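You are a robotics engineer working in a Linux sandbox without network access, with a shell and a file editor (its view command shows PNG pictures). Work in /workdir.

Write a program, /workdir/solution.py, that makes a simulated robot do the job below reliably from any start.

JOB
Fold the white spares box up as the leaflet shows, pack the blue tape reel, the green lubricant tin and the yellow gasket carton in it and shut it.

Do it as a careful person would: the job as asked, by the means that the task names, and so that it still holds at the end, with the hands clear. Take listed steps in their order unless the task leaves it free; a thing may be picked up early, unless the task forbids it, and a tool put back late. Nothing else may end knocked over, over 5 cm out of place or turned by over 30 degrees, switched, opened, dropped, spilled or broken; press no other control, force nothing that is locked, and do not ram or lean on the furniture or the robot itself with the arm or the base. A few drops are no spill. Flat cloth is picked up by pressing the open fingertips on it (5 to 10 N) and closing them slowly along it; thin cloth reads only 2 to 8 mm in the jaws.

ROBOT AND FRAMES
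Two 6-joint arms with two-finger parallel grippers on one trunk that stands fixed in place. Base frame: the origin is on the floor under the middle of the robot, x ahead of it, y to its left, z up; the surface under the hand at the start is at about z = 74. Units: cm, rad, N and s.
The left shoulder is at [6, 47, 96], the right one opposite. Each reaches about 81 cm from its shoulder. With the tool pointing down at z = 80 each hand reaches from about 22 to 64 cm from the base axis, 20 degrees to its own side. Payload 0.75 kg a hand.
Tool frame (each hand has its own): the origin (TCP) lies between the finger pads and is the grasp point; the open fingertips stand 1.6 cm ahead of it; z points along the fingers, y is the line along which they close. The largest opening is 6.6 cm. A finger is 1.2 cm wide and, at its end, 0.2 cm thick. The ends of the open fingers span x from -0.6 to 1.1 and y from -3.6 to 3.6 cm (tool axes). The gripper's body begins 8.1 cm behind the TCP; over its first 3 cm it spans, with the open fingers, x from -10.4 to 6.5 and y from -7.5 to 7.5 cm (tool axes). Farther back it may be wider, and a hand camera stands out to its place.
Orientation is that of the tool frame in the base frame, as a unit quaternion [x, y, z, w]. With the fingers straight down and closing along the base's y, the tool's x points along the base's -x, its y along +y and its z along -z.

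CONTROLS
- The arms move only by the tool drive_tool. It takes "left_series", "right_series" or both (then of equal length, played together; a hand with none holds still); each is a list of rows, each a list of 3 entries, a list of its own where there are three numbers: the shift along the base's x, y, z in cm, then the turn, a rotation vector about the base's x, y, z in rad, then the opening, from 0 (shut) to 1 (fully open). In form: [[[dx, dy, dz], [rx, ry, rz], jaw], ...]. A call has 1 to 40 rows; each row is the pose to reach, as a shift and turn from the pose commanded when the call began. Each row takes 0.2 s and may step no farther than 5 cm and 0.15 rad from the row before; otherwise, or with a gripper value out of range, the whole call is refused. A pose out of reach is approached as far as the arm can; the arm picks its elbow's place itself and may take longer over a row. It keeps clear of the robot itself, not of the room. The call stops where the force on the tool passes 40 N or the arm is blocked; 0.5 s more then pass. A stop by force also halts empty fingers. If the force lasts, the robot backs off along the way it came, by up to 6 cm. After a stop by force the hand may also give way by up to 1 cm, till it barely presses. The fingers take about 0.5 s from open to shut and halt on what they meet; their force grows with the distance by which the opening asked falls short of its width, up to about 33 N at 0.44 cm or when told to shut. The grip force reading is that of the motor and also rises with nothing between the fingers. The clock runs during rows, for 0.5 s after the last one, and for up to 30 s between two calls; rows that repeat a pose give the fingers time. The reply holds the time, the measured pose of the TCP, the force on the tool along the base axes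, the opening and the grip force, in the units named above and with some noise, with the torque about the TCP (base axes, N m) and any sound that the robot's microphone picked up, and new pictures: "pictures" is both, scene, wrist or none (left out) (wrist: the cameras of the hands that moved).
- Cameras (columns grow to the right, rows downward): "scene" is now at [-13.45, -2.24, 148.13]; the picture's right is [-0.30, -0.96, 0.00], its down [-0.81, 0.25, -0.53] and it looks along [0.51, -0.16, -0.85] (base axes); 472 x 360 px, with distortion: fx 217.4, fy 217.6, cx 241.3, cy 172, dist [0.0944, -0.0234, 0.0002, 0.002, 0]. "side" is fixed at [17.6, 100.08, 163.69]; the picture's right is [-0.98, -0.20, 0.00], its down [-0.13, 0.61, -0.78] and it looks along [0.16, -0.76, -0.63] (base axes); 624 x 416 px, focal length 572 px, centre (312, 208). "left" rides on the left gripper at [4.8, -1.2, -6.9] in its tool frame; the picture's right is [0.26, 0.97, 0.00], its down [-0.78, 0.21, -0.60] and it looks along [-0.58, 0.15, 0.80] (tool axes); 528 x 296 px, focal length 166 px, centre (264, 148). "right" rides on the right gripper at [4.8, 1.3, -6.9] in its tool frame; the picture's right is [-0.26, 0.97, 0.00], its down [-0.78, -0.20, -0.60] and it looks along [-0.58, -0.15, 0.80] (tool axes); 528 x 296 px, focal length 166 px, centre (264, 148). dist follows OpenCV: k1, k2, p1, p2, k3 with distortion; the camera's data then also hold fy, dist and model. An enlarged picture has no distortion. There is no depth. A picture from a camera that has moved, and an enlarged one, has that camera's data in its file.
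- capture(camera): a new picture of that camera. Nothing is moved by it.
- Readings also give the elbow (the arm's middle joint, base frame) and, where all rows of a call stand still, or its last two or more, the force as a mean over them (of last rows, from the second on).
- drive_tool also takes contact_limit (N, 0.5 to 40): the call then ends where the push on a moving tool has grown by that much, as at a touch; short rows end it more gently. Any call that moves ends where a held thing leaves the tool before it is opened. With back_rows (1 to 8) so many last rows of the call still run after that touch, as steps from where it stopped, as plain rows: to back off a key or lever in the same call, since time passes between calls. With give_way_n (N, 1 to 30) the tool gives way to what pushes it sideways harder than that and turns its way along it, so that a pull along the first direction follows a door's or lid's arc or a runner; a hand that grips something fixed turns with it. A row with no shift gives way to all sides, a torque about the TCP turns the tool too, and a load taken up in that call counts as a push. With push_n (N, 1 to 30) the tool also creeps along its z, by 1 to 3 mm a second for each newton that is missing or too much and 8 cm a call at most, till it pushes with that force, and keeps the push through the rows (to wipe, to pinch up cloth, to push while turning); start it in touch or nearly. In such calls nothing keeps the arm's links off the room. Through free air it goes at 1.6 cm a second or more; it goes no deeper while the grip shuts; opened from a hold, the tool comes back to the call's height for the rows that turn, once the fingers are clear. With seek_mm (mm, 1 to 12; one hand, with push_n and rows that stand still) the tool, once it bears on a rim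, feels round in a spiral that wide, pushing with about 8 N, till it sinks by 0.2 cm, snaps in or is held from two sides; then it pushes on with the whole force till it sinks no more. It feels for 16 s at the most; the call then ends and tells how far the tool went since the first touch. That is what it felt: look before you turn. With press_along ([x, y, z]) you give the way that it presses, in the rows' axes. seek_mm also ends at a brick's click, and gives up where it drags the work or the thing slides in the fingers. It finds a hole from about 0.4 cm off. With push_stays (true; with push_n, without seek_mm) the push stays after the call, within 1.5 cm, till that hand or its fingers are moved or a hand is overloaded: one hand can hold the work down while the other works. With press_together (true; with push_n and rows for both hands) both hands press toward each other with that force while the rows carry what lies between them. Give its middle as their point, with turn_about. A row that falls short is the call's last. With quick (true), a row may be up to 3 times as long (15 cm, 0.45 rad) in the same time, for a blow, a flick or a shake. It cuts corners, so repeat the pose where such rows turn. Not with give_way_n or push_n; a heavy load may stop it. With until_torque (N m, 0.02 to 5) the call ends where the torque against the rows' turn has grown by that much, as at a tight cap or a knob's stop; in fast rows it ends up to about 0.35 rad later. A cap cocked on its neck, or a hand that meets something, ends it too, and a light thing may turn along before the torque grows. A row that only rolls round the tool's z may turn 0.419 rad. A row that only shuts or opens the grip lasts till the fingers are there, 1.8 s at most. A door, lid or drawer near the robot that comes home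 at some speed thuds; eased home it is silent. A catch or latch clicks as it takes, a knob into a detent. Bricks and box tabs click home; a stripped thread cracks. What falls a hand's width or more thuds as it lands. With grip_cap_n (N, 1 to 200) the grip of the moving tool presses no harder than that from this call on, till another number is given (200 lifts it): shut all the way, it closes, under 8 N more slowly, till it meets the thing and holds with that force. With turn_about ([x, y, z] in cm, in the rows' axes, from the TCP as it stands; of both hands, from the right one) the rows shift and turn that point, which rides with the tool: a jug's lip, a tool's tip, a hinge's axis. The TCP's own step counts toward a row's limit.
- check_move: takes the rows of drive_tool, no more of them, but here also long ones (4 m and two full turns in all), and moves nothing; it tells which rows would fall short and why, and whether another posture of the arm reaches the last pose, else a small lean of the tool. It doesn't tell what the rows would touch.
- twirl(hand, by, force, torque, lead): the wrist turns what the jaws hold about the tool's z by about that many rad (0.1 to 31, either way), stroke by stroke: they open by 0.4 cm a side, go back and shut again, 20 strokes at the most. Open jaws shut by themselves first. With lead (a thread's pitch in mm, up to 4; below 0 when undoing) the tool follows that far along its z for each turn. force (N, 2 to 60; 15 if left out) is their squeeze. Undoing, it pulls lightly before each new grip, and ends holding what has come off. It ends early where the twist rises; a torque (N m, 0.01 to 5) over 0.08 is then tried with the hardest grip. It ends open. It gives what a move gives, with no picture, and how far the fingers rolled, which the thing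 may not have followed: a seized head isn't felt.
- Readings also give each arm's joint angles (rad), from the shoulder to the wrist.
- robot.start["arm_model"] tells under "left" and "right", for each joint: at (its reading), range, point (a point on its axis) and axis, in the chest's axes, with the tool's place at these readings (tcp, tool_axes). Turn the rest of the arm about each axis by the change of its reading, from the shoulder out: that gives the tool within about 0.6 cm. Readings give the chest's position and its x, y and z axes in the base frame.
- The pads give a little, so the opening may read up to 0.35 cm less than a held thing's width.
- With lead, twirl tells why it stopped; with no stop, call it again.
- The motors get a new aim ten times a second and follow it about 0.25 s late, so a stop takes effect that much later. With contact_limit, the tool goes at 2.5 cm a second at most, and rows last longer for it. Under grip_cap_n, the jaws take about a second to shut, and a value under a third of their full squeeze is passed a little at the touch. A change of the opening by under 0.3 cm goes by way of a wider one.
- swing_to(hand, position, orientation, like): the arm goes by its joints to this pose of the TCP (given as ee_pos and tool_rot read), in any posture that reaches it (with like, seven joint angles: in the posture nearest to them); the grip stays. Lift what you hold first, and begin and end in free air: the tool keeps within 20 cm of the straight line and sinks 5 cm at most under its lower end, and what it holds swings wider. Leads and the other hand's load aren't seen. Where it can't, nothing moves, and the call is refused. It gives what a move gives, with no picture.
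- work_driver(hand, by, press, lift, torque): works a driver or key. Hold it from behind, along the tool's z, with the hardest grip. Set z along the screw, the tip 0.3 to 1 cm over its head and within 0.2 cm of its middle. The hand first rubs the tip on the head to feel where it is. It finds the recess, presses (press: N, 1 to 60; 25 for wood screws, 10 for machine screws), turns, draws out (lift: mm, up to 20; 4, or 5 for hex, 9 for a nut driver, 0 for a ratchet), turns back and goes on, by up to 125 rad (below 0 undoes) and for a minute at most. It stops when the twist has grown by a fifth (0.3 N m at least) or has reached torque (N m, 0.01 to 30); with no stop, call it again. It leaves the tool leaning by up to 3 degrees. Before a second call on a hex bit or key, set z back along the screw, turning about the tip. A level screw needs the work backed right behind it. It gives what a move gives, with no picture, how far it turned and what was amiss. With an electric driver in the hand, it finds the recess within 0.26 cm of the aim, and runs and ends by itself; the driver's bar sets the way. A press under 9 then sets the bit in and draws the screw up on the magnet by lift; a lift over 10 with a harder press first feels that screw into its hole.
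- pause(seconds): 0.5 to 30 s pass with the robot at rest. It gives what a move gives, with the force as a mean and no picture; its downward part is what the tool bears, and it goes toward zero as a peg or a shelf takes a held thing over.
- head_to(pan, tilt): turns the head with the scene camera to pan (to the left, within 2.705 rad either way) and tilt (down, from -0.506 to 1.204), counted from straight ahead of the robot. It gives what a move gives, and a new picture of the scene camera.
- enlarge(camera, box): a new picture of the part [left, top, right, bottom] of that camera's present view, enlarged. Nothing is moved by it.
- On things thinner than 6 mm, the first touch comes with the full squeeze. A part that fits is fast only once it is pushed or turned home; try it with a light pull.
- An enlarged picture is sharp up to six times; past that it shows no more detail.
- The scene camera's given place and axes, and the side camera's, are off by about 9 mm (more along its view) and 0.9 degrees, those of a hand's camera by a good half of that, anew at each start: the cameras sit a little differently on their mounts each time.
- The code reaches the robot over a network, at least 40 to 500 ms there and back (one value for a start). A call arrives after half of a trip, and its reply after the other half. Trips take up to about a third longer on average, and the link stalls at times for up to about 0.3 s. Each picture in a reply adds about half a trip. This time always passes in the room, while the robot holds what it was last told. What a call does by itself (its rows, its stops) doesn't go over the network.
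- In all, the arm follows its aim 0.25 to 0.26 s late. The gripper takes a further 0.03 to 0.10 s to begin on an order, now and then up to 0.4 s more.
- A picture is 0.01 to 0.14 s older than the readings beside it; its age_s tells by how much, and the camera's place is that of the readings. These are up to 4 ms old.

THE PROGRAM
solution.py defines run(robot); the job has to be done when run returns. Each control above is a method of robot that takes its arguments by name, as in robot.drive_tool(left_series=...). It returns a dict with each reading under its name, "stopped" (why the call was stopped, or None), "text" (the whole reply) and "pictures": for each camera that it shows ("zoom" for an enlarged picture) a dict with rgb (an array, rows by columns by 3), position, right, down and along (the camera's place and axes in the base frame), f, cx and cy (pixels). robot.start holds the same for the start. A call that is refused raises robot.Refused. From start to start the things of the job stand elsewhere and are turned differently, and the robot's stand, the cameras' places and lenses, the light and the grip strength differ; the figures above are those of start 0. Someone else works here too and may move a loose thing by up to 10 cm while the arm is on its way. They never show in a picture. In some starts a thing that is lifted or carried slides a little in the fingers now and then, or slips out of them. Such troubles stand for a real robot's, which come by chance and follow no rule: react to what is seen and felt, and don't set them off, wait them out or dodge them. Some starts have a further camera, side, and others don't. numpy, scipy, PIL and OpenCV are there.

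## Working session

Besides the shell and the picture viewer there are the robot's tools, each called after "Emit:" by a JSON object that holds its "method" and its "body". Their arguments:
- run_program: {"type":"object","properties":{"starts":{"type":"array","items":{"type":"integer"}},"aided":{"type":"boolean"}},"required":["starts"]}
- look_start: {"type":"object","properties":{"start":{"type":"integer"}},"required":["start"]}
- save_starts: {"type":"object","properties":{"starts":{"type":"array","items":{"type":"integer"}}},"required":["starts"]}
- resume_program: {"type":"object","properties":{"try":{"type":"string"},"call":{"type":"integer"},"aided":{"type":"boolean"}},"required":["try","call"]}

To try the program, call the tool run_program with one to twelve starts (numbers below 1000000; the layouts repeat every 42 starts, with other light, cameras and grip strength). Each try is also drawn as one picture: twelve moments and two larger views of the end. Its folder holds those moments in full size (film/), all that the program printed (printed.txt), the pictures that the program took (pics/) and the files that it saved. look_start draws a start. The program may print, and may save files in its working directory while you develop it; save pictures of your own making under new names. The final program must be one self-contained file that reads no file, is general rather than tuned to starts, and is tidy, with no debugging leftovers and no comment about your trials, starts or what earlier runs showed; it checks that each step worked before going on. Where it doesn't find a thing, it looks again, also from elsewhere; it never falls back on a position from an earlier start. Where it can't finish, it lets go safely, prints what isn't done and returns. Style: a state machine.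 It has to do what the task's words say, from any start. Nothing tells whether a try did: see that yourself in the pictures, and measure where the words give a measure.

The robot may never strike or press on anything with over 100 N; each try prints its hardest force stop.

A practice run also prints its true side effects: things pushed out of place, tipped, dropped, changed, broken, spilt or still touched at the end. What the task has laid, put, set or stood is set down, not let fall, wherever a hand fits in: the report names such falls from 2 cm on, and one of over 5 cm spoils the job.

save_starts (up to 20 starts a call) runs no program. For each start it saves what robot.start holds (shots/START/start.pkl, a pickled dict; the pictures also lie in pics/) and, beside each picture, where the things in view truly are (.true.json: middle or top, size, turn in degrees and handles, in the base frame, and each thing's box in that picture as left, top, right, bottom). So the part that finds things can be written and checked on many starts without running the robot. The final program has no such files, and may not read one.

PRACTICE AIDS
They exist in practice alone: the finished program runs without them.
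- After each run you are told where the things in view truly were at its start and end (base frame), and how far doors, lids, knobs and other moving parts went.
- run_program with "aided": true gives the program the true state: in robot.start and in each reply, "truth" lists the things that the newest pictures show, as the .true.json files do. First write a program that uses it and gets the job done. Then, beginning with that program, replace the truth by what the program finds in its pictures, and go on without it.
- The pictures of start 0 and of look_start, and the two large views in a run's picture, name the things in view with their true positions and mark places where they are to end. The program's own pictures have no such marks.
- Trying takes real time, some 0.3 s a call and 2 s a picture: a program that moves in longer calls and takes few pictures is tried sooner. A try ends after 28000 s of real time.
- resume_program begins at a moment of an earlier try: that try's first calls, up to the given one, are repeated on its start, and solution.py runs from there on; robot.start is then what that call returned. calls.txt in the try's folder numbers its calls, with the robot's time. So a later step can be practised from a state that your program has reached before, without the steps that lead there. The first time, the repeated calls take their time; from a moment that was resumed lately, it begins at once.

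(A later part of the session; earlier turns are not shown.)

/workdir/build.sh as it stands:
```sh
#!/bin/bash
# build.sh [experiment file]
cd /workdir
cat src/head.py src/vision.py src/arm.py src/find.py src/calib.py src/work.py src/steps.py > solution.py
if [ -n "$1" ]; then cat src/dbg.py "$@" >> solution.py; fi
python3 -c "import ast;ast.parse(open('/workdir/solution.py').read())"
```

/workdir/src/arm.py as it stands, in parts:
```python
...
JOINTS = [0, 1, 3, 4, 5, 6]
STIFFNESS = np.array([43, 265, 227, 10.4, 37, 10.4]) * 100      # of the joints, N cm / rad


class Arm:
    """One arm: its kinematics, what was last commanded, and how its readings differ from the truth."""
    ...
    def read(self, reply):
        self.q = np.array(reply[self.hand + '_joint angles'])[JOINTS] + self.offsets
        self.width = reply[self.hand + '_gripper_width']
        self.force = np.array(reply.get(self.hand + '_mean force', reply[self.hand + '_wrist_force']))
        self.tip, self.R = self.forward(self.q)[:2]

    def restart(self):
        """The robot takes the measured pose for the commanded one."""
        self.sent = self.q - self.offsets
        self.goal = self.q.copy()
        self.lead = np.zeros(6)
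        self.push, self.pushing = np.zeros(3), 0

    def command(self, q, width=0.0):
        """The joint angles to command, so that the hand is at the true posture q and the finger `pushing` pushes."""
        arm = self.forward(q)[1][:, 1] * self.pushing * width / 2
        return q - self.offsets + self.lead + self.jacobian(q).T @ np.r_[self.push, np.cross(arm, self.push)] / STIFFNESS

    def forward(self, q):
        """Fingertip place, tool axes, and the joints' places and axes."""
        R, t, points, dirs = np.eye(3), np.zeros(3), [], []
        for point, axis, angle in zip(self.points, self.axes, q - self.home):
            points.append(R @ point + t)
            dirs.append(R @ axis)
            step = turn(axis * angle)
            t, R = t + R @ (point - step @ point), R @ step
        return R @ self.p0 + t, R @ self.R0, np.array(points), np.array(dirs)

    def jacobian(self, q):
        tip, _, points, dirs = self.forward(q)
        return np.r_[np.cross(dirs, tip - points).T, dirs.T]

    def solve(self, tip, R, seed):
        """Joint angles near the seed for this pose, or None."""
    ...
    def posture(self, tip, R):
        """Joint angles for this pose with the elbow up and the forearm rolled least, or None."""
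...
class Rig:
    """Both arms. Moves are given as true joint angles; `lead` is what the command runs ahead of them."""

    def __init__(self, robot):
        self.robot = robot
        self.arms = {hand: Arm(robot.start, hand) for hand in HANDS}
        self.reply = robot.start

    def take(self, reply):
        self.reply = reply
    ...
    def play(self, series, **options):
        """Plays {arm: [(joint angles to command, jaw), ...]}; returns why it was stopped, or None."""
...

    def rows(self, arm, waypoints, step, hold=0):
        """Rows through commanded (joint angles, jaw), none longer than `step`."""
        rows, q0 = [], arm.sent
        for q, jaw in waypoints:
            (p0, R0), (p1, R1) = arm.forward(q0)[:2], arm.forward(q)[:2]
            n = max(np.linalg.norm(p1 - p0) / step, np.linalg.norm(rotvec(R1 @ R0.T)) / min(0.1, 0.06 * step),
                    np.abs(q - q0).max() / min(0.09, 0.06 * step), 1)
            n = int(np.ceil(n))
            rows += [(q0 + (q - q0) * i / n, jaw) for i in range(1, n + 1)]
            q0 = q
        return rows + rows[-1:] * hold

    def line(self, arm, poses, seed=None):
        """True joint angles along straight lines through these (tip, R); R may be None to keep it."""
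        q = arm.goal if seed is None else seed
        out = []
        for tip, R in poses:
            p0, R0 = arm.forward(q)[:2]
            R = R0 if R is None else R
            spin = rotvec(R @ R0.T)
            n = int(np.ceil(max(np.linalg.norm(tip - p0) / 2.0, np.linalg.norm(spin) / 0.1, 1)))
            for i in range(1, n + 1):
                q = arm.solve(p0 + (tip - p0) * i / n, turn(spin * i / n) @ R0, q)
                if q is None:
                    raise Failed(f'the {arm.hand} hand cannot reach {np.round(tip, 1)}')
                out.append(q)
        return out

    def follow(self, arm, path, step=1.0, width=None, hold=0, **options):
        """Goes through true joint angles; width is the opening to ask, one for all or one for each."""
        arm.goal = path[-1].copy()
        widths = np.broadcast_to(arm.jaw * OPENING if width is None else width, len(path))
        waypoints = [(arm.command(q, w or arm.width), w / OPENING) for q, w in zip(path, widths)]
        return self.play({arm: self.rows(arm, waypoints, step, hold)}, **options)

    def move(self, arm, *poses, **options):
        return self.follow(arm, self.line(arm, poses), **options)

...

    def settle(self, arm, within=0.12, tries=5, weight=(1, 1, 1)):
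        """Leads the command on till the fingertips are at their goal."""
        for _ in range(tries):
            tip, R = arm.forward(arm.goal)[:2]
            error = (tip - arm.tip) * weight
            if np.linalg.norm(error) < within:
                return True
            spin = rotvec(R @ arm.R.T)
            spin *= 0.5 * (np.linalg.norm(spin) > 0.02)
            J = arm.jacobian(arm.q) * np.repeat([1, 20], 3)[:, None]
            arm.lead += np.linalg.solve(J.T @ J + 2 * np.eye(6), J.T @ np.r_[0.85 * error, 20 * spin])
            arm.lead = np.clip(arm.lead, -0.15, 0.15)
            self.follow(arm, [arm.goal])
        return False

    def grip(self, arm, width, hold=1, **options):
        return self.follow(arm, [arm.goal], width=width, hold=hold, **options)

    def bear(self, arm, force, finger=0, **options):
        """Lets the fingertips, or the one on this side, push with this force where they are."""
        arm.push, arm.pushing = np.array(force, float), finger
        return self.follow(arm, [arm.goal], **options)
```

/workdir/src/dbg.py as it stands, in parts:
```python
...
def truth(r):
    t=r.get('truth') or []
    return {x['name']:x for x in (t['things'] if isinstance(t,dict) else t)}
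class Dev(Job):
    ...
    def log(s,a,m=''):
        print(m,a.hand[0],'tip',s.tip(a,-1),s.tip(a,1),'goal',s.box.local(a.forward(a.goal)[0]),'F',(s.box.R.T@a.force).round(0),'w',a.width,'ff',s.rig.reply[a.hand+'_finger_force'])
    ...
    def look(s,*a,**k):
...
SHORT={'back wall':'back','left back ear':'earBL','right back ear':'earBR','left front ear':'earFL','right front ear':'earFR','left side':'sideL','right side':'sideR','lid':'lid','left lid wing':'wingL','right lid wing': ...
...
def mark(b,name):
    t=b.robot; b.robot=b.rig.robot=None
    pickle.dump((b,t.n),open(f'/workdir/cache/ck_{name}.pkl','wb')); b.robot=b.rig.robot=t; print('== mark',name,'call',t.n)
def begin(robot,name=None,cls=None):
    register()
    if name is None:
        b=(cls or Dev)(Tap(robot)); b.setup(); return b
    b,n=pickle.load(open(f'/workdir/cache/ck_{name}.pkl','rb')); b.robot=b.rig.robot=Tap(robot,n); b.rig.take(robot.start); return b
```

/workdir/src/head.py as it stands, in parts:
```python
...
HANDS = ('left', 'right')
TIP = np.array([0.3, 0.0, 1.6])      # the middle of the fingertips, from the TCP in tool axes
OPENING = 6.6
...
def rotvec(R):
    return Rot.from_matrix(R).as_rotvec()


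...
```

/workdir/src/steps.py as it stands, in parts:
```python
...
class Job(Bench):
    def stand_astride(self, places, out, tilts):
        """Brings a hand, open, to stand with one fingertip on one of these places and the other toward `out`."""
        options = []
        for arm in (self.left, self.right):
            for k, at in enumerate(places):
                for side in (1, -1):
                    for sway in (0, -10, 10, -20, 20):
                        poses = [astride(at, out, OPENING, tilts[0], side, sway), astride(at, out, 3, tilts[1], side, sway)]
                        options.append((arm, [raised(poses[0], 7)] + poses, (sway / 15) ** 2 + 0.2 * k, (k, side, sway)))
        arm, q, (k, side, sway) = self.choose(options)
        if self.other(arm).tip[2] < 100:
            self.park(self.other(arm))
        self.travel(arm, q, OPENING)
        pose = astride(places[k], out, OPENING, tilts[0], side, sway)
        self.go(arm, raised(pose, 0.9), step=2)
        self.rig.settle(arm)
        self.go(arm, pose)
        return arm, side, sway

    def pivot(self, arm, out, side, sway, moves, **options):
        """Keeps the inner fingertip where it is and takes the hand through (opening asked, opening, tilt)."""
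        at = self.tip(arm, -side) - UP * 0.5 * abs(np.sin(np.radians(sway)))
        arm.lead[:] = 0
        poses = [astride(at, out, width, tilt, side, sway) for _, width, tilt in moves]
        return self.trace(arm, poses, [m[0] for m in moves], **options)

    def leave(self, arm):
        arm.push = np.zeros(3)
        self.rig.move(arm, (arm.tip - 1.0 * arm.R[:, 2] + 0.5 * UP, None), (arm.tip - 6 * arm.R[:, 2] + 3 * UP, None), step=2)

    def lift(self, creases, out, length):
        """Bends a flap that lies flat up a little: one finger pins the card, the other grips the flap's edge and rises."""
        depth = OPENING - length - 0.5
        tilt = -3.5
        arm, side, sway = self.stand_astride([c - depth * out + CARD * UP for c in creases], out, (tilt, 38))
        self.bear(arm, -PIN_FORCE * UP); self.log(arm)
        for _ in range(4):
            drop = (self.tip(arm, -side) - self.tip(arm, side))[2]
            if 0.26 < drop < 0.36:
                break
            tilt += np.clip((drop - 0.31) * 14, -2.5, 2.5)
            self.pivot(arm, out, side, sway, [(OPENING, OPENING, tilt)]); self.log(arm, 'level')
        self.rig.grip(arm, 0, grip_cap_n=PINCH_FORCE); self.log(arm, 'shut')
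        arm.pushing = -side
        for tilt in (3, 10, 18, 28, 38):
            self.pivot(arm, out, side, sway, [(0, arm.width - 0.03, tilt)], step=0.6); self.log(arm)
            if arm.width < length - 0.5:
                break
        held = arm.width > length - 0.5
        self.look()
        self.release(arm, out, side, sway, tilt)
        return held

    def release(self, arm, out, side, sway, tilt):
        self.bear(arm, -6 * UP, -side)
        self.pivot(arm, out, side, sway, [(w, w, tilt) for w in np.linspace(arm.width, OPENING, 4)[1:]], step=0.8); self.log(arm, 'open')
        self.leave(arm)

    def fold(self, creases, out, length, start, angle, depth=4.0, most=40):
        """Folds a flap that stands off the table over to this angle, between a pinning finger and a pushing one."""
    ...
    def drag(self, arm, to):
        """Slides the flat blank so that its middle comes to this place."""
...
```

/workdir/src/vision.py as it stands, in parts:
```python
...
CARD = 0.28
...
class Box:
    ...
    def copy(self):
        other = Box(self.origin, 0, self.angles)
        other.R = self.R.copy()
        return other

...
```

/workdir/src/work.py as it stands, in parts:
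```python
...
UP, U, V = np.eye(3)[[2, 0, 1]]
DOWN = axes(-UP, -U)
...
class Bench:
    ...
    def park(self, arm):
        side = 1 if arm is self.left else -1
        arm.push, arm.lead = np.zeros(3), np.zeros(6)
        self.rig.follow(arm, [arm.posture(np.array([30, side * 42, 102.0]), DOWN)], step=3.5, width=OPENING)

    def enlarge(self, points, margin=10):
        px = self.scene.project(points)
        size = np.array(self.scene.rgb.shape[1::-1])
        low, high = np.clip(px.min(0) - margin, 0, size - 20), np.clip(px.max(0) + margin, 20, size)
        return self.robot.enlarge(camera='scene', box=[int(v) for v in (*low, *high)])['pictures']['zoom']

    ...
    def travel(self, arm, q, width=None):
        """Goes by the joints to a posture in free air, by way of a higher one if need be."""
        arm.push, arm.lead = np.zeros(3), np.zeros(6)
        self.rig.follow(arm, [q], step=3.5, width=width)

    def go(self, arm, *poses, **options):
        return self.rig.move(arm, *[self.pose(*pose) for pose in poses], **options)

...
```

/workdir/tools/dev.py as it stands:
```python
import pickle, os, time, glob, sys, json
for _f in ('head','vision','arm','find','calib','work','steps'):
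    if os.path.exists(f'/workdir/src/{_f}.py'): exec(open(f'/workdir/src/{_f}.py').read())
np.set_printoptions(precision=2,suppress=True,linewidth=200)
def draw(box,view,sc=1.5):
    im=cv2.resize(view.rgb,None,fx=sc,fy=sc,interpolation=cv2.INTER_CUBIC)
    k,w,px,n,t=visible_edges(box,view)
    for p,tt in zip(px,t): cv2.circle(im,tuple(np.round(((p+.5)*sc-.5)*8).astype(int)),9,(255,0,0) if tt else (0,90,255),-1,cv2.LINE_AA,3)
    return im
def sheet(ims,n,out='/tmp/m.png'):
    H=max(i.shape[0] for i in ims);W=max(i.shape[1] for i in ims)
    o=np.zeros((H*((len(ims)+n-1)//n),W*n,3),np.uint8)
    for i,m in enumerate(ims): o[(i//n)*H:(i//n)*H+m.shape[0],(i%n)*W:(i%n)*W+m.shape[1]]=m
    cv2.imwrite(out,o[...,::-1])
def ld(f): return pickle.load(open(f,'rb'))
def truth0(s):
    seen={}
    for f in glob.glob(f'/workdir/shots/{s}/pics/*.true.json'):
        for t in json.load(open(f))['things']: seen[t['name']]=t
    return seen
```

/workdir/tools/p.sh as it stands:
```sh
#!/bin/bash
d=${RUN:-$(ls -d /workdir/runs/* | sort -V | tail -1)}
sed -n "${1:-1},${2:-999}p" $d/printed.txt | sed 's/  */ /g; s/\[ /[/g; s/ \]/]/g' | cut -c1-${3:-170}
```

```bash
cd /workdir; cat > /tmp/a.py <<'E'
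exec(open('/workdir/tools/dev.py').read())
np.set_printoptions(precision=1)
for st in (10,31):
    D=ld(f'runs/027_start{st}/D.pkl'); S=ld(f'shots/{st}/start.pkl')
    for h in HANDS:
        arm=Arm(S,h); R0=arm.R.copy()
        d=[x for x in D if x[0]==h]
        A=[];y=[];E=[];T=[];SG=[];G=[];OK=[]
        for x in d:
            tip,R=arm.forward(x[3])[:2]; tcp=tip-R@TIP; Rc=R@R0.T@DOWN
            qc=arm.solve(tcp+Rc@TIP,Rc,x[3]); 
            for _ in range(3): p,S_=arm.forward(qc)[:2]; qc=qc+np.linalg.solve(arm.jacobian(qc),np.r_[tcp+Rc@TIP-p,rotvec(Rc@S_.T)])
            e=qc-x[4]; dq=x[4]-x[2]; sg=np.clip(dq/0.004,-1,1); J=x[7].copy(); 
            tcp=x[8][0]-x[8][1]@TIP; J[:3]=np.cross(x[8][3],tcp-x[8][2]).T
            T.append(J.T@np.r_[x[5],x[6]*100]/100)
            # uncompensated weight and its first moment in tool axes
            up=np.array([0,0,1.]); R=x[8][1]
            g=np.c_[J.T@np.r_[up,0,0,0],np.array([J[3:].T@np.cross(R[:,i],up) for i in (0,2)]).T]/STIFFNESS[:,None]
            Ji=np.linalg.inv(J)
            A.append(np.c_[np.diag(sg),g,Ji[:,:3]]); y.append(e); OK.append(np.abs(dq)>0.006); SG.append(sg); G.append(g[:,0]*STIFFNESS)
        A=np.array(A);y=np.array(y); w=np.array([1,1,1,.5,.7,.5])*np.array(OK); T=np.array(T); OK=np.array(OK); SG=np.array(SG)
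        c=np.linalg.lstsq((A*w[:,:,None]).reshape(-1,A.shape[2]),(y*w).ravel(),rcond=None)[0]
        r=y-A@c
        print(st,h,'fr',c[:6]*1000,'W',c[6].round(2),'com',c[7:9]/c[6],'off',c[9:]*10,'rms',np.sqrt((r**2*OK).sum(0)/OK.sum(0))*1000)
        e=y-A[:,:,6:]@c[6:]
        print('    k',np.array([np.polyfit(e[:,j],T[:,j],1)[0] for j in range(6)]),'res',np.array([np.std(T[:,j]-np.polyval(np.polyfit(e[:,j],T[:,j],1),e[:,j])) for j in range(6)]).round(2).tolist(),'tau*sg',np.round((T*SG*OK).sum(0)/OK.sum(0),2).tolist())
        if st==10: 
            for j in (1,2): o=np.argsort(np.abs(np.array(G)[:,j])); print('     ',[(int(abs(G[i][j])),int(e[i,j]*SG[i,j]*1000)) for i in o if OK[i,j]])
E
python3 /tmp/a.py
```

```text
10 left fr [ 4.2 12.2  7.2  3.8  3.5  7.3] W 9.31 com [  0.1 -18.7] off [-1.1  0.5 -8.3] rms [1.8 2.5 3.3 3.8 3.2 4.7]
    k [ -30.3  -23.6 -163.1   -4.9   27.    -5. ] res [0.39, 0.61, 0.6, 0.16, 0.91, 0.05] tau*sg [-0.13, -0.1, -1.31, -0.08, 0.03, -0.05]
      [(36, 12), (36, 9), (38, 9), (38, 11), (38, 12), (38, 9), (39, 8), (40, 13), (40, 10), (40, 12), (42, 11), (42, 17), (45, 14), (52, 11), (52, 10), (55, 16), (55, 11), (56, 16)]
      [(18, 3), (18, -1), (19, 12), (19, 2), (24, 7), (25, 7), (25, 12), (25, 6), (25, 8), (26, 5), (27, 9), (27, 8), (27, 5), (27, 5), (29, 3), (29, 12), (29, 7), (30, 8), (30, 5), (30, 4), (31, 6), (33, 3), (33, 12), (35, 10), (35, 7), (35, 6), (37, 7)]
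10 right fr [ 5.3 10.8  6.7  3.7  3.2  7.5] W 9.33 com [  0.  -19.4] off [-1.2 -0.9 -8.5] rms [2.2 2.5 2.9 4.7 3.2 5.9]
    k [ -25.9  -31.5 -164.5    1.4  -29.4   -4.2] res [0.3, 0.6, 0.65, 0.14, 0.79, 0.05] tau*sg [-0.1, -0.13, -1.28, -0.01, -0.15, -0.05]
      [(32, 7), (32, 8), (33, 5), (34, 9), (34, 10), (35, 8), (39, 12), (41, 12), (43, 10), (44, 13), (45, 9), (48, 9), (48, 12), (48, 14), (48, 10), (48, 16), (49, 8), (49, 10), (49, 10), (50, 11), (53, 8), (55, 13)]
      [(26, 7), (28, 2), (28, 8), (29, 5), (30, 4), (30, 4), (30, 7), (31, 2), (31, 6), (31, 5), (31, 9), (31, 6), (32, 5), (32, 7), (32, 4), (33, 5), (33, 10), (33, 9), (33, 11), (34, 9), (34, 3), (34, 11), (35, 12), (35, 8), (35, 5), (35, 3), (36, 3), (36, 5), (36, 1), (37, 6), (37, 11)]
31 left fr [ 6.  13.   6.5  4.9  2.5  5.9] W 9.23 com [  0.1 -19.4] off [ -1.6  -0.3 -10.7] rms [2.1 3.2 3.4 3.7 4.1 4.9]
    k [ -28.1  -22.  -162.8  -12.5   26.9   -6. ] res [0.3, 0.57, 0.55, 0.16, 0.84, 0.04] tau*sg [-0.2, -0.12, -1.21, -0.07, 0.03, -0.05]
31 right fr [ 5.9 10.9  7.7  3.4  2.5  7. ] W 9.59 com [  0.2 -18.4] off [-1.9 -1.9 -5.9] rms [1.7 3.  3.  3.2 3.4 4.5]
    k [ -30.9  -32.5 -152.6    1.1  -78.5   -5.9] res [0.29, 0.7, 0.68, 0.14, 0.75, 0.05] tau*sg [-0.21, -0.16, -1.39, -0.0, -0.08, -0.06]
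```

```bash
cd /workdir; python3 - <<'E'
s=open('src/arm.py').read()
s=s.replace('''# of the joints, N cm / rad
''','''# of the joints, N cm / rad
FRICTION = np.array([4, 10, 6, 3, 2.4, 5.5]) / 1000             # how far a moving joint trails its command, rad
WEIGHT, WEIGHT_BACK = 9.3, 20.6                                 # the hand sags under this load, so far behind its tips
''')
a=s.index("    def restart("); b=s.index("    def forward(")
s=s[:a]+'''    def restart(self):
        """Begins anew from the measured pose, in which the hand is taken to bear on nothing."""
        self.goal = self.q.copy()
        self.trail = np.zeros(6)
        self.push, self.pushing = np.zeros(3), 0
        self.sent = self.command(self.q)

    def torques(self, q, force, at):
        return self.jacobian(q).T @ np.r_[force, np.cross(self.forward(q)[1] @ at, force)]

    def command(self, q, width=0.0):
        """The joint angles to command, so that the hand is at the true posture q and the finger `pushing` pushes."""
        load = self.torques(q, self.push, [0, self.pushing * width / 2, 0]) + self.torques(q, [0, 0, WEIGHT], [0, 0, -WEIGHT_BACK])
        return q - self.offsets + self.trail * FRICTION + load / STIFFNESS

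    def advance(self, q):
        self.trail = np.clip(self.trail + (q - self.goal) / 0.002, -1, 1)
        self.goal = q.copy()

'''+s[b:]
s=s.replace('''"""Both arms. Moves are given as true joint angles; `lead` is what the command runs ahead of them."""''','''"""Both arms. Moves are given as true joint angles."""''')
a=s.index("    def rows("); b=s.index("    def line(")
s=s[:a]+'''    def rows(self, arm, path, widths, step, hold=0):
        """Rows (joint angles to command, jaw) through true postures, none much longer than `step`."""
        def split(q0, q1, size):
            (p0, R0), (p1, R1) = arm.forward(q0)[:2], arm.forward(q1)[:2]
            n = int(np.ceil(max(np.linalg.norm(p1 - p0) / size, np.linalg.norm(rotvec(R1 @ R0.T)) / min(0.11, 0.06 * size),
                                np.abs(q1 - q0).max() / min(0.1, 0.06 * size), 1)))
            return [q0 + (q1 - q0) * i / n for i in range(1, n + 1)]

        rows = [(arm.sent, arm.jaw)]
        for waypoint, width in zip(path, np.broadcast_to(widths, len(path))):
            for q in split(arm.goal, waypoint, step):
                arm.advance(q)
                rows += [(c, width / OPENING) for c in split(rows[-1][0], arm.command(q, width or arm.width), step + 0.5)]
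        return rows[1:] + rows[-1:] * hold

'''+s[b:]
a=s.index("        arm.goal = path[-1].copy()"); b=s.index("    def move(")
s=s[:a]+'''        rows = self.rows(arm, path, arm.jaw * OPENING if width is None else width, step, hold)
        return self.play({arm: rows}, **options)

'''+s[b:]
a=s.index("    def settle("); b=s.index("    def grip(")
s=s[:a]+'''    def anchor(self, arm):
        """Takes the measured posture for the goal of the command that stands."""
        arm.goal = arm.q.copy()
        arm.sent = arm.command(arm.q, arm.width)

    def settle(self, arm, within=0.12, tries=3):
        """Leads the command on till the fingertips are at their goal."""
        goal = arm.goal
        tip, R = arm.forward(goal)[:2]
        for _ in range(tries):
            if max(np.linalg.norm(tip - arm.tip), 8 * np.linalg.norm(rotvec(R @ arm.R.T))) < within:
                return True
            self.anchor(arm)
            self.follow(arm, [goal])
        return False

'''+s[b:]
s=s.replace('''        arm.push, arm.pushing = np.array(force, float), finger
''','''        arm.trail = np.clip(arm.trail + arm.torques(arm.goal, force - arm.push, np.zeros(3)) / STIFFNESS / FRICTION, -1, 1)
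        arm.push, arm.pushing = np.array(force, float), finger
''')
open('src/arm.py','w').write(s)
s=open('src/work.py').read()
s=s.replace("        arm.push, arm.lead = np.zeros(3), np.zeros(6)\n        self.rig.follow(arm, [arm.posture(np.array([30, side * 42, 102.0]), DOWN)], step=3.5, width=OPENING)","        self.travel(arm, arm.posture(np.array([30, side * 42, 102.0]), DOWN), OPENING)")
s=s.replace("        arm.push, arm.lead = np.zeros(3), np.zeros(6)\n        self.rig.follow(arm, [q], step=3.5, width=width)","        arm.push = np.zeros(3)\n        self.rig.follow(arm, [q], step=3.5, width=width, hold=1)\n        self.rig.anchor(arm)")
open('src/work.py','w').write(s)
s=open('src/steps.py').read()
s=s.replace('''        at = self.tip(arm, -side) - UP * 0.5 * abs(np.sin(np.radians(sway)))
        arm.lead[:] = 0
''','''        at = self.pin
''')
s=s.replace('''        self.go(arm, pose)
''','''        self.go(arm, pose)
        self.pin = places[k].copy()
''')
s=s.replace('''self.log(arm, 'shut')
''','''self.log(arm, 'shut')
        self.pin[:2] = self.tip(arm, -side)[:2]
''')
open('src/steps.py','w').write(s)
E
cat > /tmp/e.py <<'E'
def run(robot):
    b=begin(robot); rig=b.rig; L,Rr=b.left,b.right; robot=b.robot
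    b.park(Rr)
    b.drag(L,np.array([41,13])); b.look(); mark(b,'a')
    for s,n in((-1,'sideL'),(1,'sideR')):
        C=[np.array([s*9.15,v,0]) for v in (0,3,-3)]
        for _ in range(2):
            ok=b.lift(C,s*U,4.37); b.look()
            if ok: break
        if ok: b.fold(C,s*U,4.37,b.box.angles[n],138); b.look(); mark(b,n)
E
grep -n "lead" src/*.py; ./build.sh /tmp/e.py
```

```text
(no output)
```

Emit:
{"method": "run_program", "body": {"starts": [10], "aided": true}}

```text
start 10: the program ran to its end; ended at 152 s after 92 calls; force stops 0; side effects: mf bridge1 was pushed out of place; mf bridge0 was pushed out of place; picture: runs/028_start10/film.png
truly, at the start (base frame, cm): white spares box middle [44.9, 10.3, 74.1], turned 3.0 degrees; blue tape reel middle [32.3, -7.4, 74.8], turned -166.0 degrees; white spares box inside top [44.9, 10.5, 74.3], turned 3.0 degrees; green lubricant tin middle [44.9, -12.2, 74.9], turned -114.0 degrees; yellow gasket carton middle [62.5, -13.3, 74.9], turned -23.0 degrees; black diffuser middle [36.1, -29.2, 75.2], turned -90.0 degrees; black diffuser middle [27.3, -29.2, 75.2], turned -90.0 degrees; white spares box left back ear middle [33.2, 17.8, 74.1], turned to 0.0 degrees (shut 90.0, open 0.0); white spares box left front ear middle [34.0, 1.5, 74.1], turned to -0.0 degrees (shut 90.0, open 0.0); white spares box left side middle [33.6, 9.8, 74.1], turned to 0.0 degrees (shut 90.0, open 0.0); white spares box inner wall middle [45.5, -2.7, 74.1], turned to 0.0 degrees (shut 90.0, open 0.0); white spares box left lid wing middle [33.9, 25.7, 74.1], turned to 0.0 degrees (shut 90.0, open 0.0); black diffuser middle [44.9, -29.2, 75.2], turned -90.0 degrees; white spares box wall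 top middle [45.4, -0.2, 74.1], turned to -0.0 degrees (shut 90.0, open 0.0); white spares box back wall middle [44.5, 18.4, 74.1], turned to -0.0 degrees (shut 90.0, open 0.0); white spares box front wall middle [45.3, 2.2, 74.1], turned to -0.0 degrees (shut 90.0, open 0.0)
truly, at the end (base frame, cm): white spares box middle [26.3, 14.6, 74.1], turned -1.0 degrees; blue tape reel middle [32.3, -7.4, 74.8], turned -166.0 degrees; white spares box inside top [26.3, 14.7, 74.3], turned -1.0 degrees; green lubricant tin middle [44.9, -12.2, 74.9], turned -114.0 degrees; yellow gasket carton middle [62.5, -13.3, 74.9], turned -23.0 degrees; white spares box right side middle [37.3, 14.4, 75.3], turned to 31.3 degrees (shut 90.0, open 0.0); white spares box right front ear middle [37.2, 6.2, 75.3], turned to 0.6 degrees (shut 90.0, open 0.0); white spares box right back ear middle [37.4, 22.4, 75.3], turned to 0.2 degrees (shut 90.0, open 0.0); white spares box front wall middle [26.2, 6.5, 74.2], turned to 0.2 degrees (shut 90.0, open 0.0); white spares box back wall middle [26.4, 22.6, 74.2], turned to 0.0 degrees (shut 90.0, open 0.0); white spares box wall top middle [26.2, 4.0, 74.2], turned to -0.1 degrees (shut 90.0, open 0.0); white spares box inner wall middle [26.2, 1.6, 74.2], turned to -0.0 degrees (shut 90.0, open 0.0); white spares box right lid wing middle [36.8, 30.3, 74.2], turned to 0.2 degrees (shut 90.0, open 0.0); white spares box lid middle [26.5, 30.2, 74.2], turned to -0.0 degrees (shut 90.0, open 0.0); white spares box left side middle [15.0, 14.7, 74.4], turned to 5.9 degrees (shut 90.0, open 0.0); white spares box left front ear middle [14.9, 6.4, 74.4], turned to -0.0 degrees (shut 90.0, open 0.0)
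truly, parts that move: white spares box left back ear turns from 90 (shut) to 0 (open) degrees: 0 at the start, 0 to 0.5 on the way, 0.4 at the end; white spares box left front ear turns from 90 (shut) to 0 (open) degrees: -0 at the start, -0 to -0 on the way, -0 at the end; white spares box left side turns from 90 (shut) to 0 (open) degrees: 0 at the start, 0 to 17.9 on the way, 5.9 at the end; white spares box inner wall turns from 90 (shut) to 0 (open) degrees: 0 at the start, 0 to 0 on the way, -0 at the end; white spares box left lid wing turns from 90 (shut) to 0 (open) degrees: 0 at the start, 0 to 0.1 on the way, 0.1 at the end; white spares box wall top turns from 90 (shut) to 0 (open) degrees: -0 at the start, -0.1 to -0 on the way, -0.1 at the end; white spares box back wall turns from 90 (shut) to 0 (open) degrees: -0 at the start, -0 to 0.2 on the way, 0 at the end; white spares box front wall turns from 90 (shut) to 0 (open) degrees: -0 at the start, -0 to 0.7 on the way, 0.2 at the end
1.64 ff 0.0
   see ([38.4, 13.7, 74.1], 0.0, 0) {'sideR': 9, 'earFR': 1, 'sideL': 6}
open l tip [ 7.45 -0.4   0.29] [13.3  -0.34  3.26] goal [11.12 -0.2   1.83] F [-7.  4.  8.] w 6.56 ff 0.0
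   see ([37.0, 14.1, 74.1], -2.0, 0) {'sideR': 9, 'sideL': 6}
   choose left (0, 1, 0) 0.47 [ 0.67  0.81  1.09  0.04  1.29 -0.95]
 l tip [7.55 0.09 0.35] [14.08  0.06  0.  ] goal [10.71  0.    0.08] F [-0. -1. 16.] w 6.54 ff 0.1
shut l tip [8.33 0.14 0.21] [13.6   0.11 -0.04] goal [10.71  0.    0.08] F [ 5. -4. 15.] w 5.28 ff 7.4
 l tip [8.31 0.15 0.26] [13.56  0.13  0.58] goal [10.95  0.14  0.42] F [ 6. -4. 10.] w 5.26 ff 7.2
 l tip [8.23 0.18 0.22] [13.29  0.21  1.1 ] goal [10.9   0.14  0.73] F [ 5. -3.  8.] w 5.14 ff 7.8
 l tip [8.48 0.41 0.28] [12.74  0.58  1.59] goal [10.76  0.14  1.07] F [ 7. -4.  8.] w 4.46 ff 5.3
 l tip [8.37 0.59 0.31] [11.95  0.83  2.09] goal [10.29  0.14  1.33] F [ 7. -3.  9.] w 4.0 ff 7.4
 l tip [8.24 0.57 0.37] [11.43  0.87  2.68] goal [9.89 0.14 1.51] F [ 6. -3. 12.] w 3.95 ff 7.9
   see ([36.1, 14.0, 74.1], 2.0, 0) {'sideR': 49, 'sideL': 6}
open l tip [7.84 0.18 0.4 ] [13.11  0.33  4.36] goal [10.93  0.14  2.31] F [-2.  2.  0.] w 6.59 ff 0.0
   see ([35.0, 14.3, 74.1], 0.0, 0) {'sideR': 22, 'sideL': 6}
   choose left (0, 1, 0) 0.5 [ 0.71  0.68  1.32 -0.01  1.13 -0.86]
 l tip [7.19 0.06 0.18] [13.79  0.01  0.3 ] goal [10.48  0.01  0.34] F [ 1. -2. 20.] w 6.6 ff 0.1
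[ 5.25  5.25 32.91] l tip [7.13 0.08 0.3 ] [11.59  0.46  2.96] goal [ 9.39 -0.    1.71] F [ 6. -3. 13.] w 5.21 ff 0.1
   see ([34.8, 14.3, 74.1], 1.0, 0) {'sideR': 58, 'sideL': 6}
[ 4.  4. 40.] l tip [7.59 0.23 0.43] [10.8   0.57  2.96] goal [8.72 0.   1.57] F [ 9. -3. 19.] w 4.1 ff 8.0
   see ([33.5, 14.6, 74.1], 0.0, 0) {'sideR': 55, 'sideL': 6}
[ 3.15  3.15 40.  ] l tip [7.41 0.08 0.44] [10.44  0.44  2.83] goal [8.39 0.   1.29] F [ 8. -4. 20.] w 3.88 ff 9.9
   see ([31.8, 14.7, 74.1], 0.0, 0) {'sideR': 53, 'sideL': 6}
[ 2.27  2.27 40.  ] l tip [7.43 0.01 0.47] [10.44  0.4   2.86] goal [8.06 0.   1.01] F [10. -3. 24.] w 3.87 ff 10.8
   see ([30.1, 14.6, 74.1], 1.0, 0) {'sideR': 53, 'front': 1, 'sideL': 6}
[ 1.37  1.37 40.  ] l tip [7.29 0.02 0.38] [10.29  0.43  2.78] goal [7.71 0.   0.72] F [11. -2. 26.] w 3.86 ff 10.7
   see ([28.3, 14.3, 74.1], 3.0, 0) {'sideR': 53, 'front': 1, 'sideL': 6}
open l tip [ 7.03 -0.14  0.36] [12.07  0.01  4.46] goal [9.72 0.   2.4 ] F [ 2. -1.  4.] w 6.5 ff 0.2
   see ([26.3, 14.6, 74.1], -1.0, 0) {'sideR': 31, 'sideL': 6}
== mark sideR call 92
```

```bash
cd /workdir; tools/p.sh
```

```text
box [-0.48 -0.01 0.] [44.42 10.29 74.01] 3.1
 l tip [-0.09 1.58 0.2] [0.08 4.53 0.2] goal [-0. 3. 0.58] F [2. -2. 11.] w 2.95 ff 0.1
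 l tip [-3.43 4.48 0.26] [-3.27 7.51 0.29] goal [-3. 5.71 0.2] F [8. -6. 10.] w 3.04 ff 1.3
 see ([41.2, 13.2, 74.2], 2.0, 0) {}
== mark a call 10
 choose left (0, -1, 0) 0.13 [0.99 0.42 1.81 -0.07 0.88 -0.51]
 l tip [-14.07 0.14 -0.07] [-7.54 0.21 0.26] goal [-10.72 0.01 0.08] F [3. 0. 22.] w 6.54 ff 0.1
shut l tip [-14.01 0.12 -0.04] [-8.13 0.19 0.27] goal [-10.72 0.01 0.08] F [0. 1. 24.] w 5.89 ff 6.8
 l tip [-14.05 0.15 0.57] [-8.2 0.22 0.24] goal [-11.06 0.19 0.43] F [-1. 1. 18.] w 5.86 ff 7.1
 l tip [-12.94 0.29 1.] [-8.35 0.28 0.21] goal [-11. 0.19 0.79] F [2. -3. 13.] w 4.66 ff 0.3
 l tip [-9.61 0.79 0.29] [-9.61 0.79 0.29] goal [-10.33 0.19 1.] F [3. -3. 8.] w 0.0 ff 0.1
 see ([39.2, 13.3, 74.1], 0.0, 0) {}
open l tip [-13.86 0.45 2.23] [-7.57 0.44 0.27] goal [-11.27 0.21 1.29] F [6. -4. 3.] w 6.59 ff 0.1
 see ([39.2, 13.4, 74.2], -1.0, 0) {}
 choose left (1, -1, 0) 3.51 [0.98 0.31 2. -0.07 0.8 -0.57]
 l tip [-14.02 2.95 -0.07] [-7.48 3.04 0.3] goal [-10.72 3.01 0.08] F [2. -1. 21.] w 6.55 ff 0.1
level l tip [-14.06 2.96 -0.02] [-7.48 3.04 0.29] goal [-10.72 2.99 0.13] F [-2. 2. 20.] w 6.59 ff 0.0
shut l tip [-13.68 3.05 -0.03] [-7.68 3.1 0.21] goal [-10.72 2.99 0.13] F [-2. 2. 19.] w 6.0 ff 7.6
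 l tip [-13.6 3. 0.57] [-7.64 3.07 0.23] goal [-10.66 3.1 0.44] F [-1. 1. 17.] w 5.97 ff 7.9
 l tip [-13.47 3.06 1.21] [-7.66 3.1 0.21] goal [-10.61 3.1 0.8] F [-3. 2. 20.] w 5.89 ff 7.9
 l tip [-12.47 3.17 1.67] [-7.66 3.11 0.24] goal [-10.47 3.1 1.19] F [-2. -0. 17.] w 5.02 ff 0.0
 l tip [-9.7 3.57 0.91] [-8.37 3.54 0.28] goal [-9.89 3.1 1.45] F [-1. -2. 10.] w 1.48 ff 0.0
 see ([38.3, 13.7, 74.1], -2.0, 0) {'sideL': 6}
open l tip [-12.84 3.19 3.3] [-6.95 3.17 0.36] goal [-10.6 3.12 1.82] F [5. -3. 3.] w 6.58 ff 0.1
 see ([38.9, 13.8, 74.1], -3.0, 0) {'sideL': 6}
 choose left (0, 1, 0) 0.46 [0.65 0.89 0.94 0.03 1.36 -0.98]
 l tip [7.51 -0.23 0.24] [14.08 -0.23 -0.12] goal [10.71 0. 0.08] F [0. -2. 16.] w 6.58 ff 0.0
shut l tip [8.22 -0.21 0.24] [13.6 -0.21 -0.02] goal [10.71 0. 0.08] F [1. -2. 15.] w 5.39 ff 7.5
 l tip [8.18 -0.2 0.19] [13.57 -0.22 0.47] goal [10.9 -0.21 0.42] F [6. -4. 10.] w 5.39 ff 7.3
 l tip [8.15 -0.19 0.25] [13.45 -0.13 1.11] goal [10.86 -0.21 0.75] F [7. -5. 9.] w 5.37 ff 8.0
 l tip [8.04 -0.15 0.33] [13.08 -0.01 1.85] goal [10.76 -0.21 1.11] F [8. -5. 10.] w 5.27 ff 7.0
 l tip [8.53 0.09 0.3] [10.01 0.18 1.] goal [10.54 -0.21 1.51] F [2. -1. 7.] w 1.64 ff 0.0
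 see ([38.4, 13.7, 74.1], 0.0, 0) {'sideR': 9, 'earFR': 1, 'sideL': 6}
open l tip [7.45 -0.4 0.29] [13.3 -0.34 3.26] goal [11.12 -0.2 1.83] F [-7. 4. 8.] w 6.56 ff 0.0
 see ([37.0, 14.1, 74.1], -2.0, 0) {'sideR': 9, 'sideL': 6}
 choose left (0, 1, 0) 0.47 [0.67 0.81 1.09 0.04 1.29 -0.95]
 l tip [7.55 0.09 0.35] [14.08 0.06 0.] goal [10.71 0. 0.08] F [-0. -1. 16.] w 6.54 ff 0.1
shut l tip [8.33 0.14 0.21] [13.6 0.11 -0.04] goal [10.71 0. 0.08] F [5. -4. 15.] w 5.28 ff 7.4
 l tip [8.31 0.15 0.26] [13.56 0.13 0.58] goal [10.95 0.14 0.42] F [6. -4. 10.] w 5.26 ff 7.2
 l tip [8.23 0.18 0.22] [13.29 0.21 1.1] goal [10.9 0.14 0.73] F [5. -3. 8.] w 5.14 ff 7.8
 l tip [8.48 0.41 0.28] [12.74 0.58 1.59] goal [10.76 0.14 1.07] F [7. -4. 8.] w 4.46 ff 5.3
 l tip [8.37 0.59 0.31] [11.95 0.83 2.09] goal [10.29 0.14 1.33] F [7. -3. 9.] w 4.0 ff 7.4
 l tip [8.24 0.57 0.37] [11.43 0.87 2.68] goal [9.89 0.14 1.51] F [6. -3. 12.] w 3.95 ff 7.9
 see ([36.1, 14.0, 74.1], 2.0, 0) {'sideR': 49, 'sideL': 6}
open l tip [7.84 0.18 0.4] [13.11 0.33 4.36] goal [10.93 0.14 2.31] F [-2. 2. 0.] w 6.59 ff 0.0
 see ([35.0, 14.3, 74.1], 0.0, 0) {'sideR': 22, 'sideL': 6}
 choose left (0, 1, 0) 0.5 [0.71 0.68 1.32 -0.01 1.13 -0.86]
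 l tip [7.19 0.06 0.18] [13.79 0.01 0.3] goal [10.48 0.01 0.34] F [1. -2. 20.] w 6.6 ff 0.1
[5.25 5.25 32.91] l tip [7.13 0.08 0.3] [11.59 0.46 2.96] goal [9.39 -0. 1.71] F [6. -3. 13.] w 5.21 ff 0.1
 see ([34.8, 14.3, 74.1], 1.0, 0) {'sideR': 58, 'sideL': 6}
[4. 4. 40.] l tip [7.59 0.23 0.43] [10.8 0.57 2.96] goal [8.72 0. 1.57] F [9. -3. 19.] w 4.1 ff 8.0
 see ([33.5, 14.6, 74.1], 0.0, 0) {'sideR': 55, 'sideL': 6}
[3.15 3.15 40.] l tip [7.41 0.08 0.44] [10.44 0.44 2.83] goal [8.39 0. 1.29] F [8. -4. 20.] w 3.88 ff 9.9
 see ([31.8, 14.7, 74.1], 0.0, 0) {'sideR': 53, 'sideL': 6}
[2.27 2.27 40.] l tip [7.43 0.01 0.47] [10.44 0.4 2.86] goal [8.06 0. 1.01] F [10. -3. 24.] w 3.87 ff 10.8
 see ([30.1, 14.6, 74.1], 1.0, 0) {'sideR': 53, 'front': 1, 'sideL': 6}
[1.37 1.37 40.] l tip [7.29 0.02 0.38] [10.29 0.43 2.78] goal [7.71 0. 0.72] F [11. -2. 26.] w 3.86 ff 10.7
 see ([28.3, 14.3, 74.1], 3.0, 0) {'sideR': 53, 'front': 1, 'sideL': 6}
open l tip [7.03 -0.14 0.36] [12.07 0.01 4.46] goal [9.72 0. 2.4] F [2. -1. 4.] w 6.5 ff 0.2
 see ([26.3, 14.6, 74.1], -1.0, 0) {'sideR': 31, 'sideL': 6}
== mark sideR call 92
```

```bash
cd /workdir; cat >> /tmp/a.py <<'E'
        F=np.array([x[5] for x in d]); TQ=np.array([x[6] for x in d])
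        for name,n in (('3',3),('6',6)):
            M=[]
            for x,ee in zip(d,e):
                tcp=x[8][0]-x[8][1]@TIP; Jp=np.cross(x[8][3],tcp-x[8][2])
                M.append(np.linalg.pinv(Jp[:n])@np.eye(6)[:n]*ee*STIFFNESS)
            M=np.array(M).reshape(-1,6); cc=np.linalg.lstsq(M,F.ravel(),rcond=None)[0]
            print('      ',name,cc.round(2).tolist(),'res',np.std(F.ravel()-M@cc).round(2),'of',F.std().round(2))
        M=[]
        for x,ee in zip(d,e):
            tcp=x[8][0]-x[8][1]@TIP; J=np.c_[np.cross(x[8][3],tcp-x[8][2]),x[8][3]]
            M.append(np.linalg.inv(J)[:3]*ee*STIFFNESS)
        M=np.array(M).reshape(-1,6); cc=np.linalg.lstsq(M,F.ravel(),rcond=None)[0]
        print('       full',cc.round(2).tolist(),'res',np.std(F.ravel()-M@cc).round(2))
E
git stash -q 2>/dev/null; sed -i 's/^        if st==10: /        if 0: /' /tmp/a.py; python3 /tmp/a.py
```

```text
10 left fr [ 4.2 12.2  7.2  3.8  3.5  7.3] W 9.31 com [  0.1 -18.7] off [-1.1  0.5 -8.3] rms [1.8 2.5 3.3 3.8 3.2 4.7]
    k [ -30.3  -23.6 -163.1   -4.9   27.    -5. ] res [0.39, 0.61, 0.6, 0.16, 0.91, 0.05] tau*sg [-0.13, -0.1, -1.31, -0.08, 0.03, -0.05]
       3 [-0.85, -0.2, -0.46, 0.0, 0.0, 0.0] res 1.62 of 2.97
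       6 [-0.85, -0.27, -0.95, -7.07, -2.06, 6137.41] res 1.55 of 2.97
       full [-0.41, -0.25, -0.32, 2.99, 0.54, -1.48] res 1.18
10 right fr [ 5.3 10.8  6.7  3.7  3.2  7.5] W 9.33 com [  0.  -19.4] off [-1.2 -0.9 -8.5] rms [2.2 2.5 2.9 4.7 3.2 5.9]
    k [ -25.9  -31.5 -164.5    1.4  -29.4   -4.2] res [0.3, 0.6, 0.65, 0.14, 0.79, 0.05] tau*sg [-0.1, -0.13, -1.28, -0.01, -0.15, -0.05]
       3 [-0.69, -0.21, -0.47, 0.0, 0.0, 0.0] res 1.34 of 2.53
       6 [-0.97, -0.23, -0.88, -6.52, -2.78, 5557.62] res 1.2 of 2.53
       full [-0.63, -0.24, -0.37, 3.23, 1.06, -1.01] res 0.97
31 left fr [ 6.  13.   6.5  4.9  2.5  5.9] W 9.23 com [  0.1 -19.4] off [ -1.6  -0.3 -10.7] rms [2.1 3.2 3.4 3.7 4.1 4.9]
    k [ -28.1  -22.  -162.8  -12.5   26.9   -6. ] res [0.3, 0.57, 0.55, 0.16, 0.84, 0.04] tau*sg [-0.2, -0.12, -1.21, -0.07, 0.03, -0.05]
       3 [-0.7, -0.14, -0.52, 0.0, 0.0, 0.0] res 1.37 of 2.85
       6 [-0.88, -0.23, -0.97, -0.71, -0.66, 1423.71] res 1.3 of 2.85
       full [-0.61, -0.2, -0.31, -0.42, 0.78, -0.82] res 1.2
31 right fr [ 5.9 10.9  7.7  3.4  2.5  7. ] W 9.59 com [  0.2 -18.4] off [-1.9 -1.9 -5.9] rms [1.7 3.  3.  3.2 3.4 4.5]
    k [ -30.9  -32.5 -152.6    1.1  -78.5   -5.9] res [0.29, 0.7, 0.68, 0.14, 0.75, 0.05] tau*sg [-0.21, -0.16, -1.39, -0.0, -0.08, -0.06]
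       3 [-0.77, -0.22, -0.39, 0.0, 0.0, 0.0] res 1.53 of 2.6
       6 [-0.95, -0.25, -0.7, -9.61, -3.3, 4492.47] res 1.36 of 2.6
       full [-0.7, -0.26, -0.3, 2.74, 1.07, -0.79] res 1.11
```

```bash
cd /workdir; cat > /tmp/e.py <<'E'
def ang(b,n):
    b.now.pop(n,None); r=b.robot.enlarge(camera=b.arm.hand,box=[164,60,364,172]); T=truth(r)
    for k,t in T.items():
        if 'now' in t and SHORT.get(k[17:])==n: return t['now']
def trial(b,n,C,out,length,depth,N,P,tilts):
    print('--',n,depth,N,P)
    tilt=-3.5
    arm,side,sway=b.stand_astride([c-depth*out+CARD*UP for c in C],out,(tilt,38)); b.arm=arm
    b.bear(arm,-P*UP); b.rig.grip(arm,0,grip_cap_n=N)
    b.pin[:2]=b.tip(arm,-side)[:2]; arm.pushing=-side
    for tilt in [None]+list(tilts):
        if tilt is not None: b.pivot(arm,out,side,sway,[(0,arm.width-.02,tilt)],step=.6)
        a=ang(b,n) or 0; A,B=b.tip(arm,-side),b.tip(arm,side)
        print(tilt,'ang',a,'bite',round(length*np.sin(np.radians(a))+.28-B[2],2),'A',A,'w',arm.width,'F',(b.box.R.T@arm.force).round(0),'ff',b.rig.reply[arm.hand+'_finger_force'])
        if arm.width<length-.5: break
    b.release(arm,out,side,sway,tilt); b.look()
def run(robot):
    b=begin(robot,'a'); rig=b.rig; L,Rr=b.left,b.right; robot=b.robot
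    T=(-1,2,5,8,11,14,18,24,30,38)
    trial(b,'sideR',[np.array([9.15,v,0]) for v in (0,3)],U,4.37,1.4,9,20,T)
    trial(b,'sideL',[np.array([-9.15,v,0]) for v in (0,3)],-U,4.37,1.4,13,22,T)
E
./build.sh /tmp/e.py
```

```text
(no output)
```

Emit:
{"method": "resume_program", "body": {"try": "028_start10", "call": 10, "aided": true}}

```text
start 10: the program ran to its end; ended at 72 s after 50 calls; force stops 0; side effects: none; picture: runs/029_start10/film.png
truly, at the start (base frame, cm): white spares box middle [44.9, 10.3, 74.1], turned 3.0 degrees; blue tape reel middle [32.3, -7.4, 74.8], turned -166.0 degrees; white spares box inside top [44.9, 10.5, 74.3], turned 3.0 degrees; green lubricant tin middle [44.9, -12.2, 74.9], turned -114.0 degrees; yellow gasket carton middle [62.5, -13.3, 74.9], turned -23.0 degrees; black diffuser middle [36.1, -29.2, 75.2], turned -90.0 degrees; black diffuser middle [27.3, -29.2, 75.2], turned -90.0 degrees; white spares box left back ear middle [33.2, 17.8, 74.1], turned to 0.0 degrees (shut 90.0, open 0.0); white spares box left front ear middle [34.0, 1.5, 74.1], turned to -0.0 degrees (shut 90.0, open 0.0); white spares box left side middle [33.6, 9.8, 74.1], turned to 0.0 degrees (shut 90.0, open 0.0); white spares box inner wall middle [45.5, -2.7, 74.1], turned to 0.0 degrees (shut 90.0, open 0.0); white spares box left lid wing middle [33.9, 25.7, 74.1], turned to 0.0 degrees (shut 90.0, open 0.0); black diffuser middle [44.9, -29.2, 75.2], turned -90.0 degrees; white spares box wall top middle [45.4, -0.2, 74.1], turned to -0.0 degrees (shut 90.0, open 0.0); white spares box back wall middle [44.5, 18.4, 74.1], turned to -0.0 degrees (shut 90.0, open 0.0); white spares box front wall middle [45.3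, 2.2, 74.1], turned to -0.0 degrees (shut 90.0, open 0.0)
truly, at the end (base frame, cm): white spares box middle [41.1, 13.4, 74.2], turned 1.0 degrees; blue tape reel middle [32.3, -7.4, 74.8], turned -166.0 degrees; white spares box inside top [41.1, 13.6, 74.3], turned 1.0 degrees; green lubricant tin middle [44.9, -12.2, 74.9], turned -114.0 degrees; yellow gasket carton middle [62.5, -13.3, 74.9], turned -23.0 degrees; white spares box left side middle [29.8, 13.3, 74.3], turned to 4.0 degrees (shut 90.0, open 0.0); white spares box left front ear middle [29.9, 5.0, 74.3], turned to 0.0 degrees (shut 90.0, open 0.0); white spares box left back ear middle [29.7, 21.3, 74.3], turned to 0.3 degrees (shut 90.0, open 0.0); white spares box front wall middle [41.2, 5.4, 74.2], turned to 0.0 degrees (shut 90.0, open 0.0); white spares box back wall middle [41.0, 21.5, 74.2], turned to -0.0 degrees (shut 90.0, open 0.0); white spares box wall top middle [41.3, 2.9, 74.2], turned to -0.0 degrees (shut 90.0, open 0.0); white spares box inner wall middle [41.3, 0.4, 74.2], turned to -0.0 degrees (shut 90.0, open 0.0); white spares box left lid wing middle [30.6, 29.2, 74.2], turned to 0.1 degrees (shut 90.0, open 0.0); white spares box lid middle [40.9, 29.1, 74.2], turned to -0.0 degrees (shut 90.0, open 0.0); white spares box right side middle [52.4, 13.6, 74.2], turned to 0.2 degrees (shut 90.0, open 0.0); white spares box right front ear middle [52.5, 5.3, 74.2], turned to 0.3 degrees (shut 90.0, open 0.0)
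truly, parts that move: white spares box left back ear turns from 90 (shut) to 0 (open) degrees: 0 at the start, 0 to 0.3 on the way, 0.3 at the end; white spares box left front ear turns from 90 (shut) to 0 (open) degrees: -0 at the start, -0 to -0 on the way, 0 at the end; white spares box left side turns from 90 (shut) to 0 (open) degrees: 0 at the start, 0 to 20.7 on the way, 4 at the end; white spares box inner wall turns from 90 (shut) to 0 (open) degrees: 0 at the start, 0 to 0 on the way, -0 at the end; white spares box left lid wing turns from 90 (shut) to 0 (open) degrees: 0 at the start, 0 to 0.1 on the way, 0.1 at the end; white spares box wall top turns from 90 (shut) to 0 (open) degrees: -0 at the start, -0 to -0 on the way, -0 at the end; white spares box back wall turns from 90 (shut) to 0 (open) degrees: -0 at the start, -0 to 0.2 on the way, -0 at the end; white spares box front wall turns from 90 (shut) to 0 (open) degrees: -0 at the start, -0 to 0.3 on the way, 0 at the end
-- sideR 1.4 9 20
   choose left (1, 1, 0) 0.45 [ 0.58  0.89  0.93  0.03  1.37 -0.97]
None ang 0.3 bite 0.34 A [8.56 3.1  0.21] w 5.23 F [ 1. -2. 18.] ff 7.3
-1 ang 3.7 bite 0.39 A [8.55 3.15 0.17] w 5.22 F [ 3. -4. 14.] ff 7.7
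2 ang 7.0 bite 0.4 A [8.55 3.2  0.18] w 5.21 F [ 3. -4. 12.] ff 6.5
5 ang 10.5 bite 0.41 A [8.56 3.21 0.18] w 5.21 F [ 6. -3. 12.] ff 7.6
8 ang 13.7 bite 0.4 A [8.53 3.17 0.19] w 5.18 F [ 6. -4. 11.] ff 6.9
11 ang 0.1 bite -0.53 A [8.7  3.16 0.24] w 3.3 F [-0. -0. 13.] ff 1.1
open l tip [8.18 3.   0.31] [14.62  3.    1.56] goal [11.79  3.11  0.91] F [-6.  5.  3.] w 6.56 ff 0.8
   see ([41.8, 13.1, 74.1], 2.0, 0) {}
-- sideL 1.4 13 22
   choose left (0, -1, 0) 0.13 [ 0.98  0.42  1.8  -0.07  0.89 -0.52]
None ang 0.5 bite 0.42 A [-8.42  0.06  0.18] w 5.46 F [ 1. -1. 22.] ff 13.0
-1 ang 4.1 bite 0.38 A [-8.47  0.07  0.24] w 5.42 F [ 1.  1. 19.] ff 13.1
2 ang 7.8 bite 0.38 A [-8.44  0.12  0.24] w 5.4 F [-1.  2. 20.] ff 12.5
5 ang 11.5 bite 0.37 A [-8.41  0.06  0.28] w 5.41 F [-2.  2. 19.] ff 11.5
8 ang 14.8 bite 0.4 A [-8.48  0.08  0.22] w 5.37 F [-2.  1. 20.] ff 12.2
11 ang 18.2 bite 0.37 A [-8.42  0.09  0.26] w 5.36 F [-4.  1. 21.] ff 13.8
14 ang 20.7 bite 0.38 A [-8.41  0.11  0.23] w 5.33 F [-5.  3. 22.] ff 12.8
18 ang 4.0 bite 0.01 A [-9.26  0.53  0.24] w 1.22 F [ 3. -3.  7.] ff 0.2
open l tip [-14.17   0.17   2.28] [-7.86  0.19  0.3 ] goal [-11.56   0.08   1.29] F [ 4. -4.  1.] w 6.61 ff 0.0
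   see ([41.1, 13.4, 74.2], 1.0, 0) {'sideL': 4}
```

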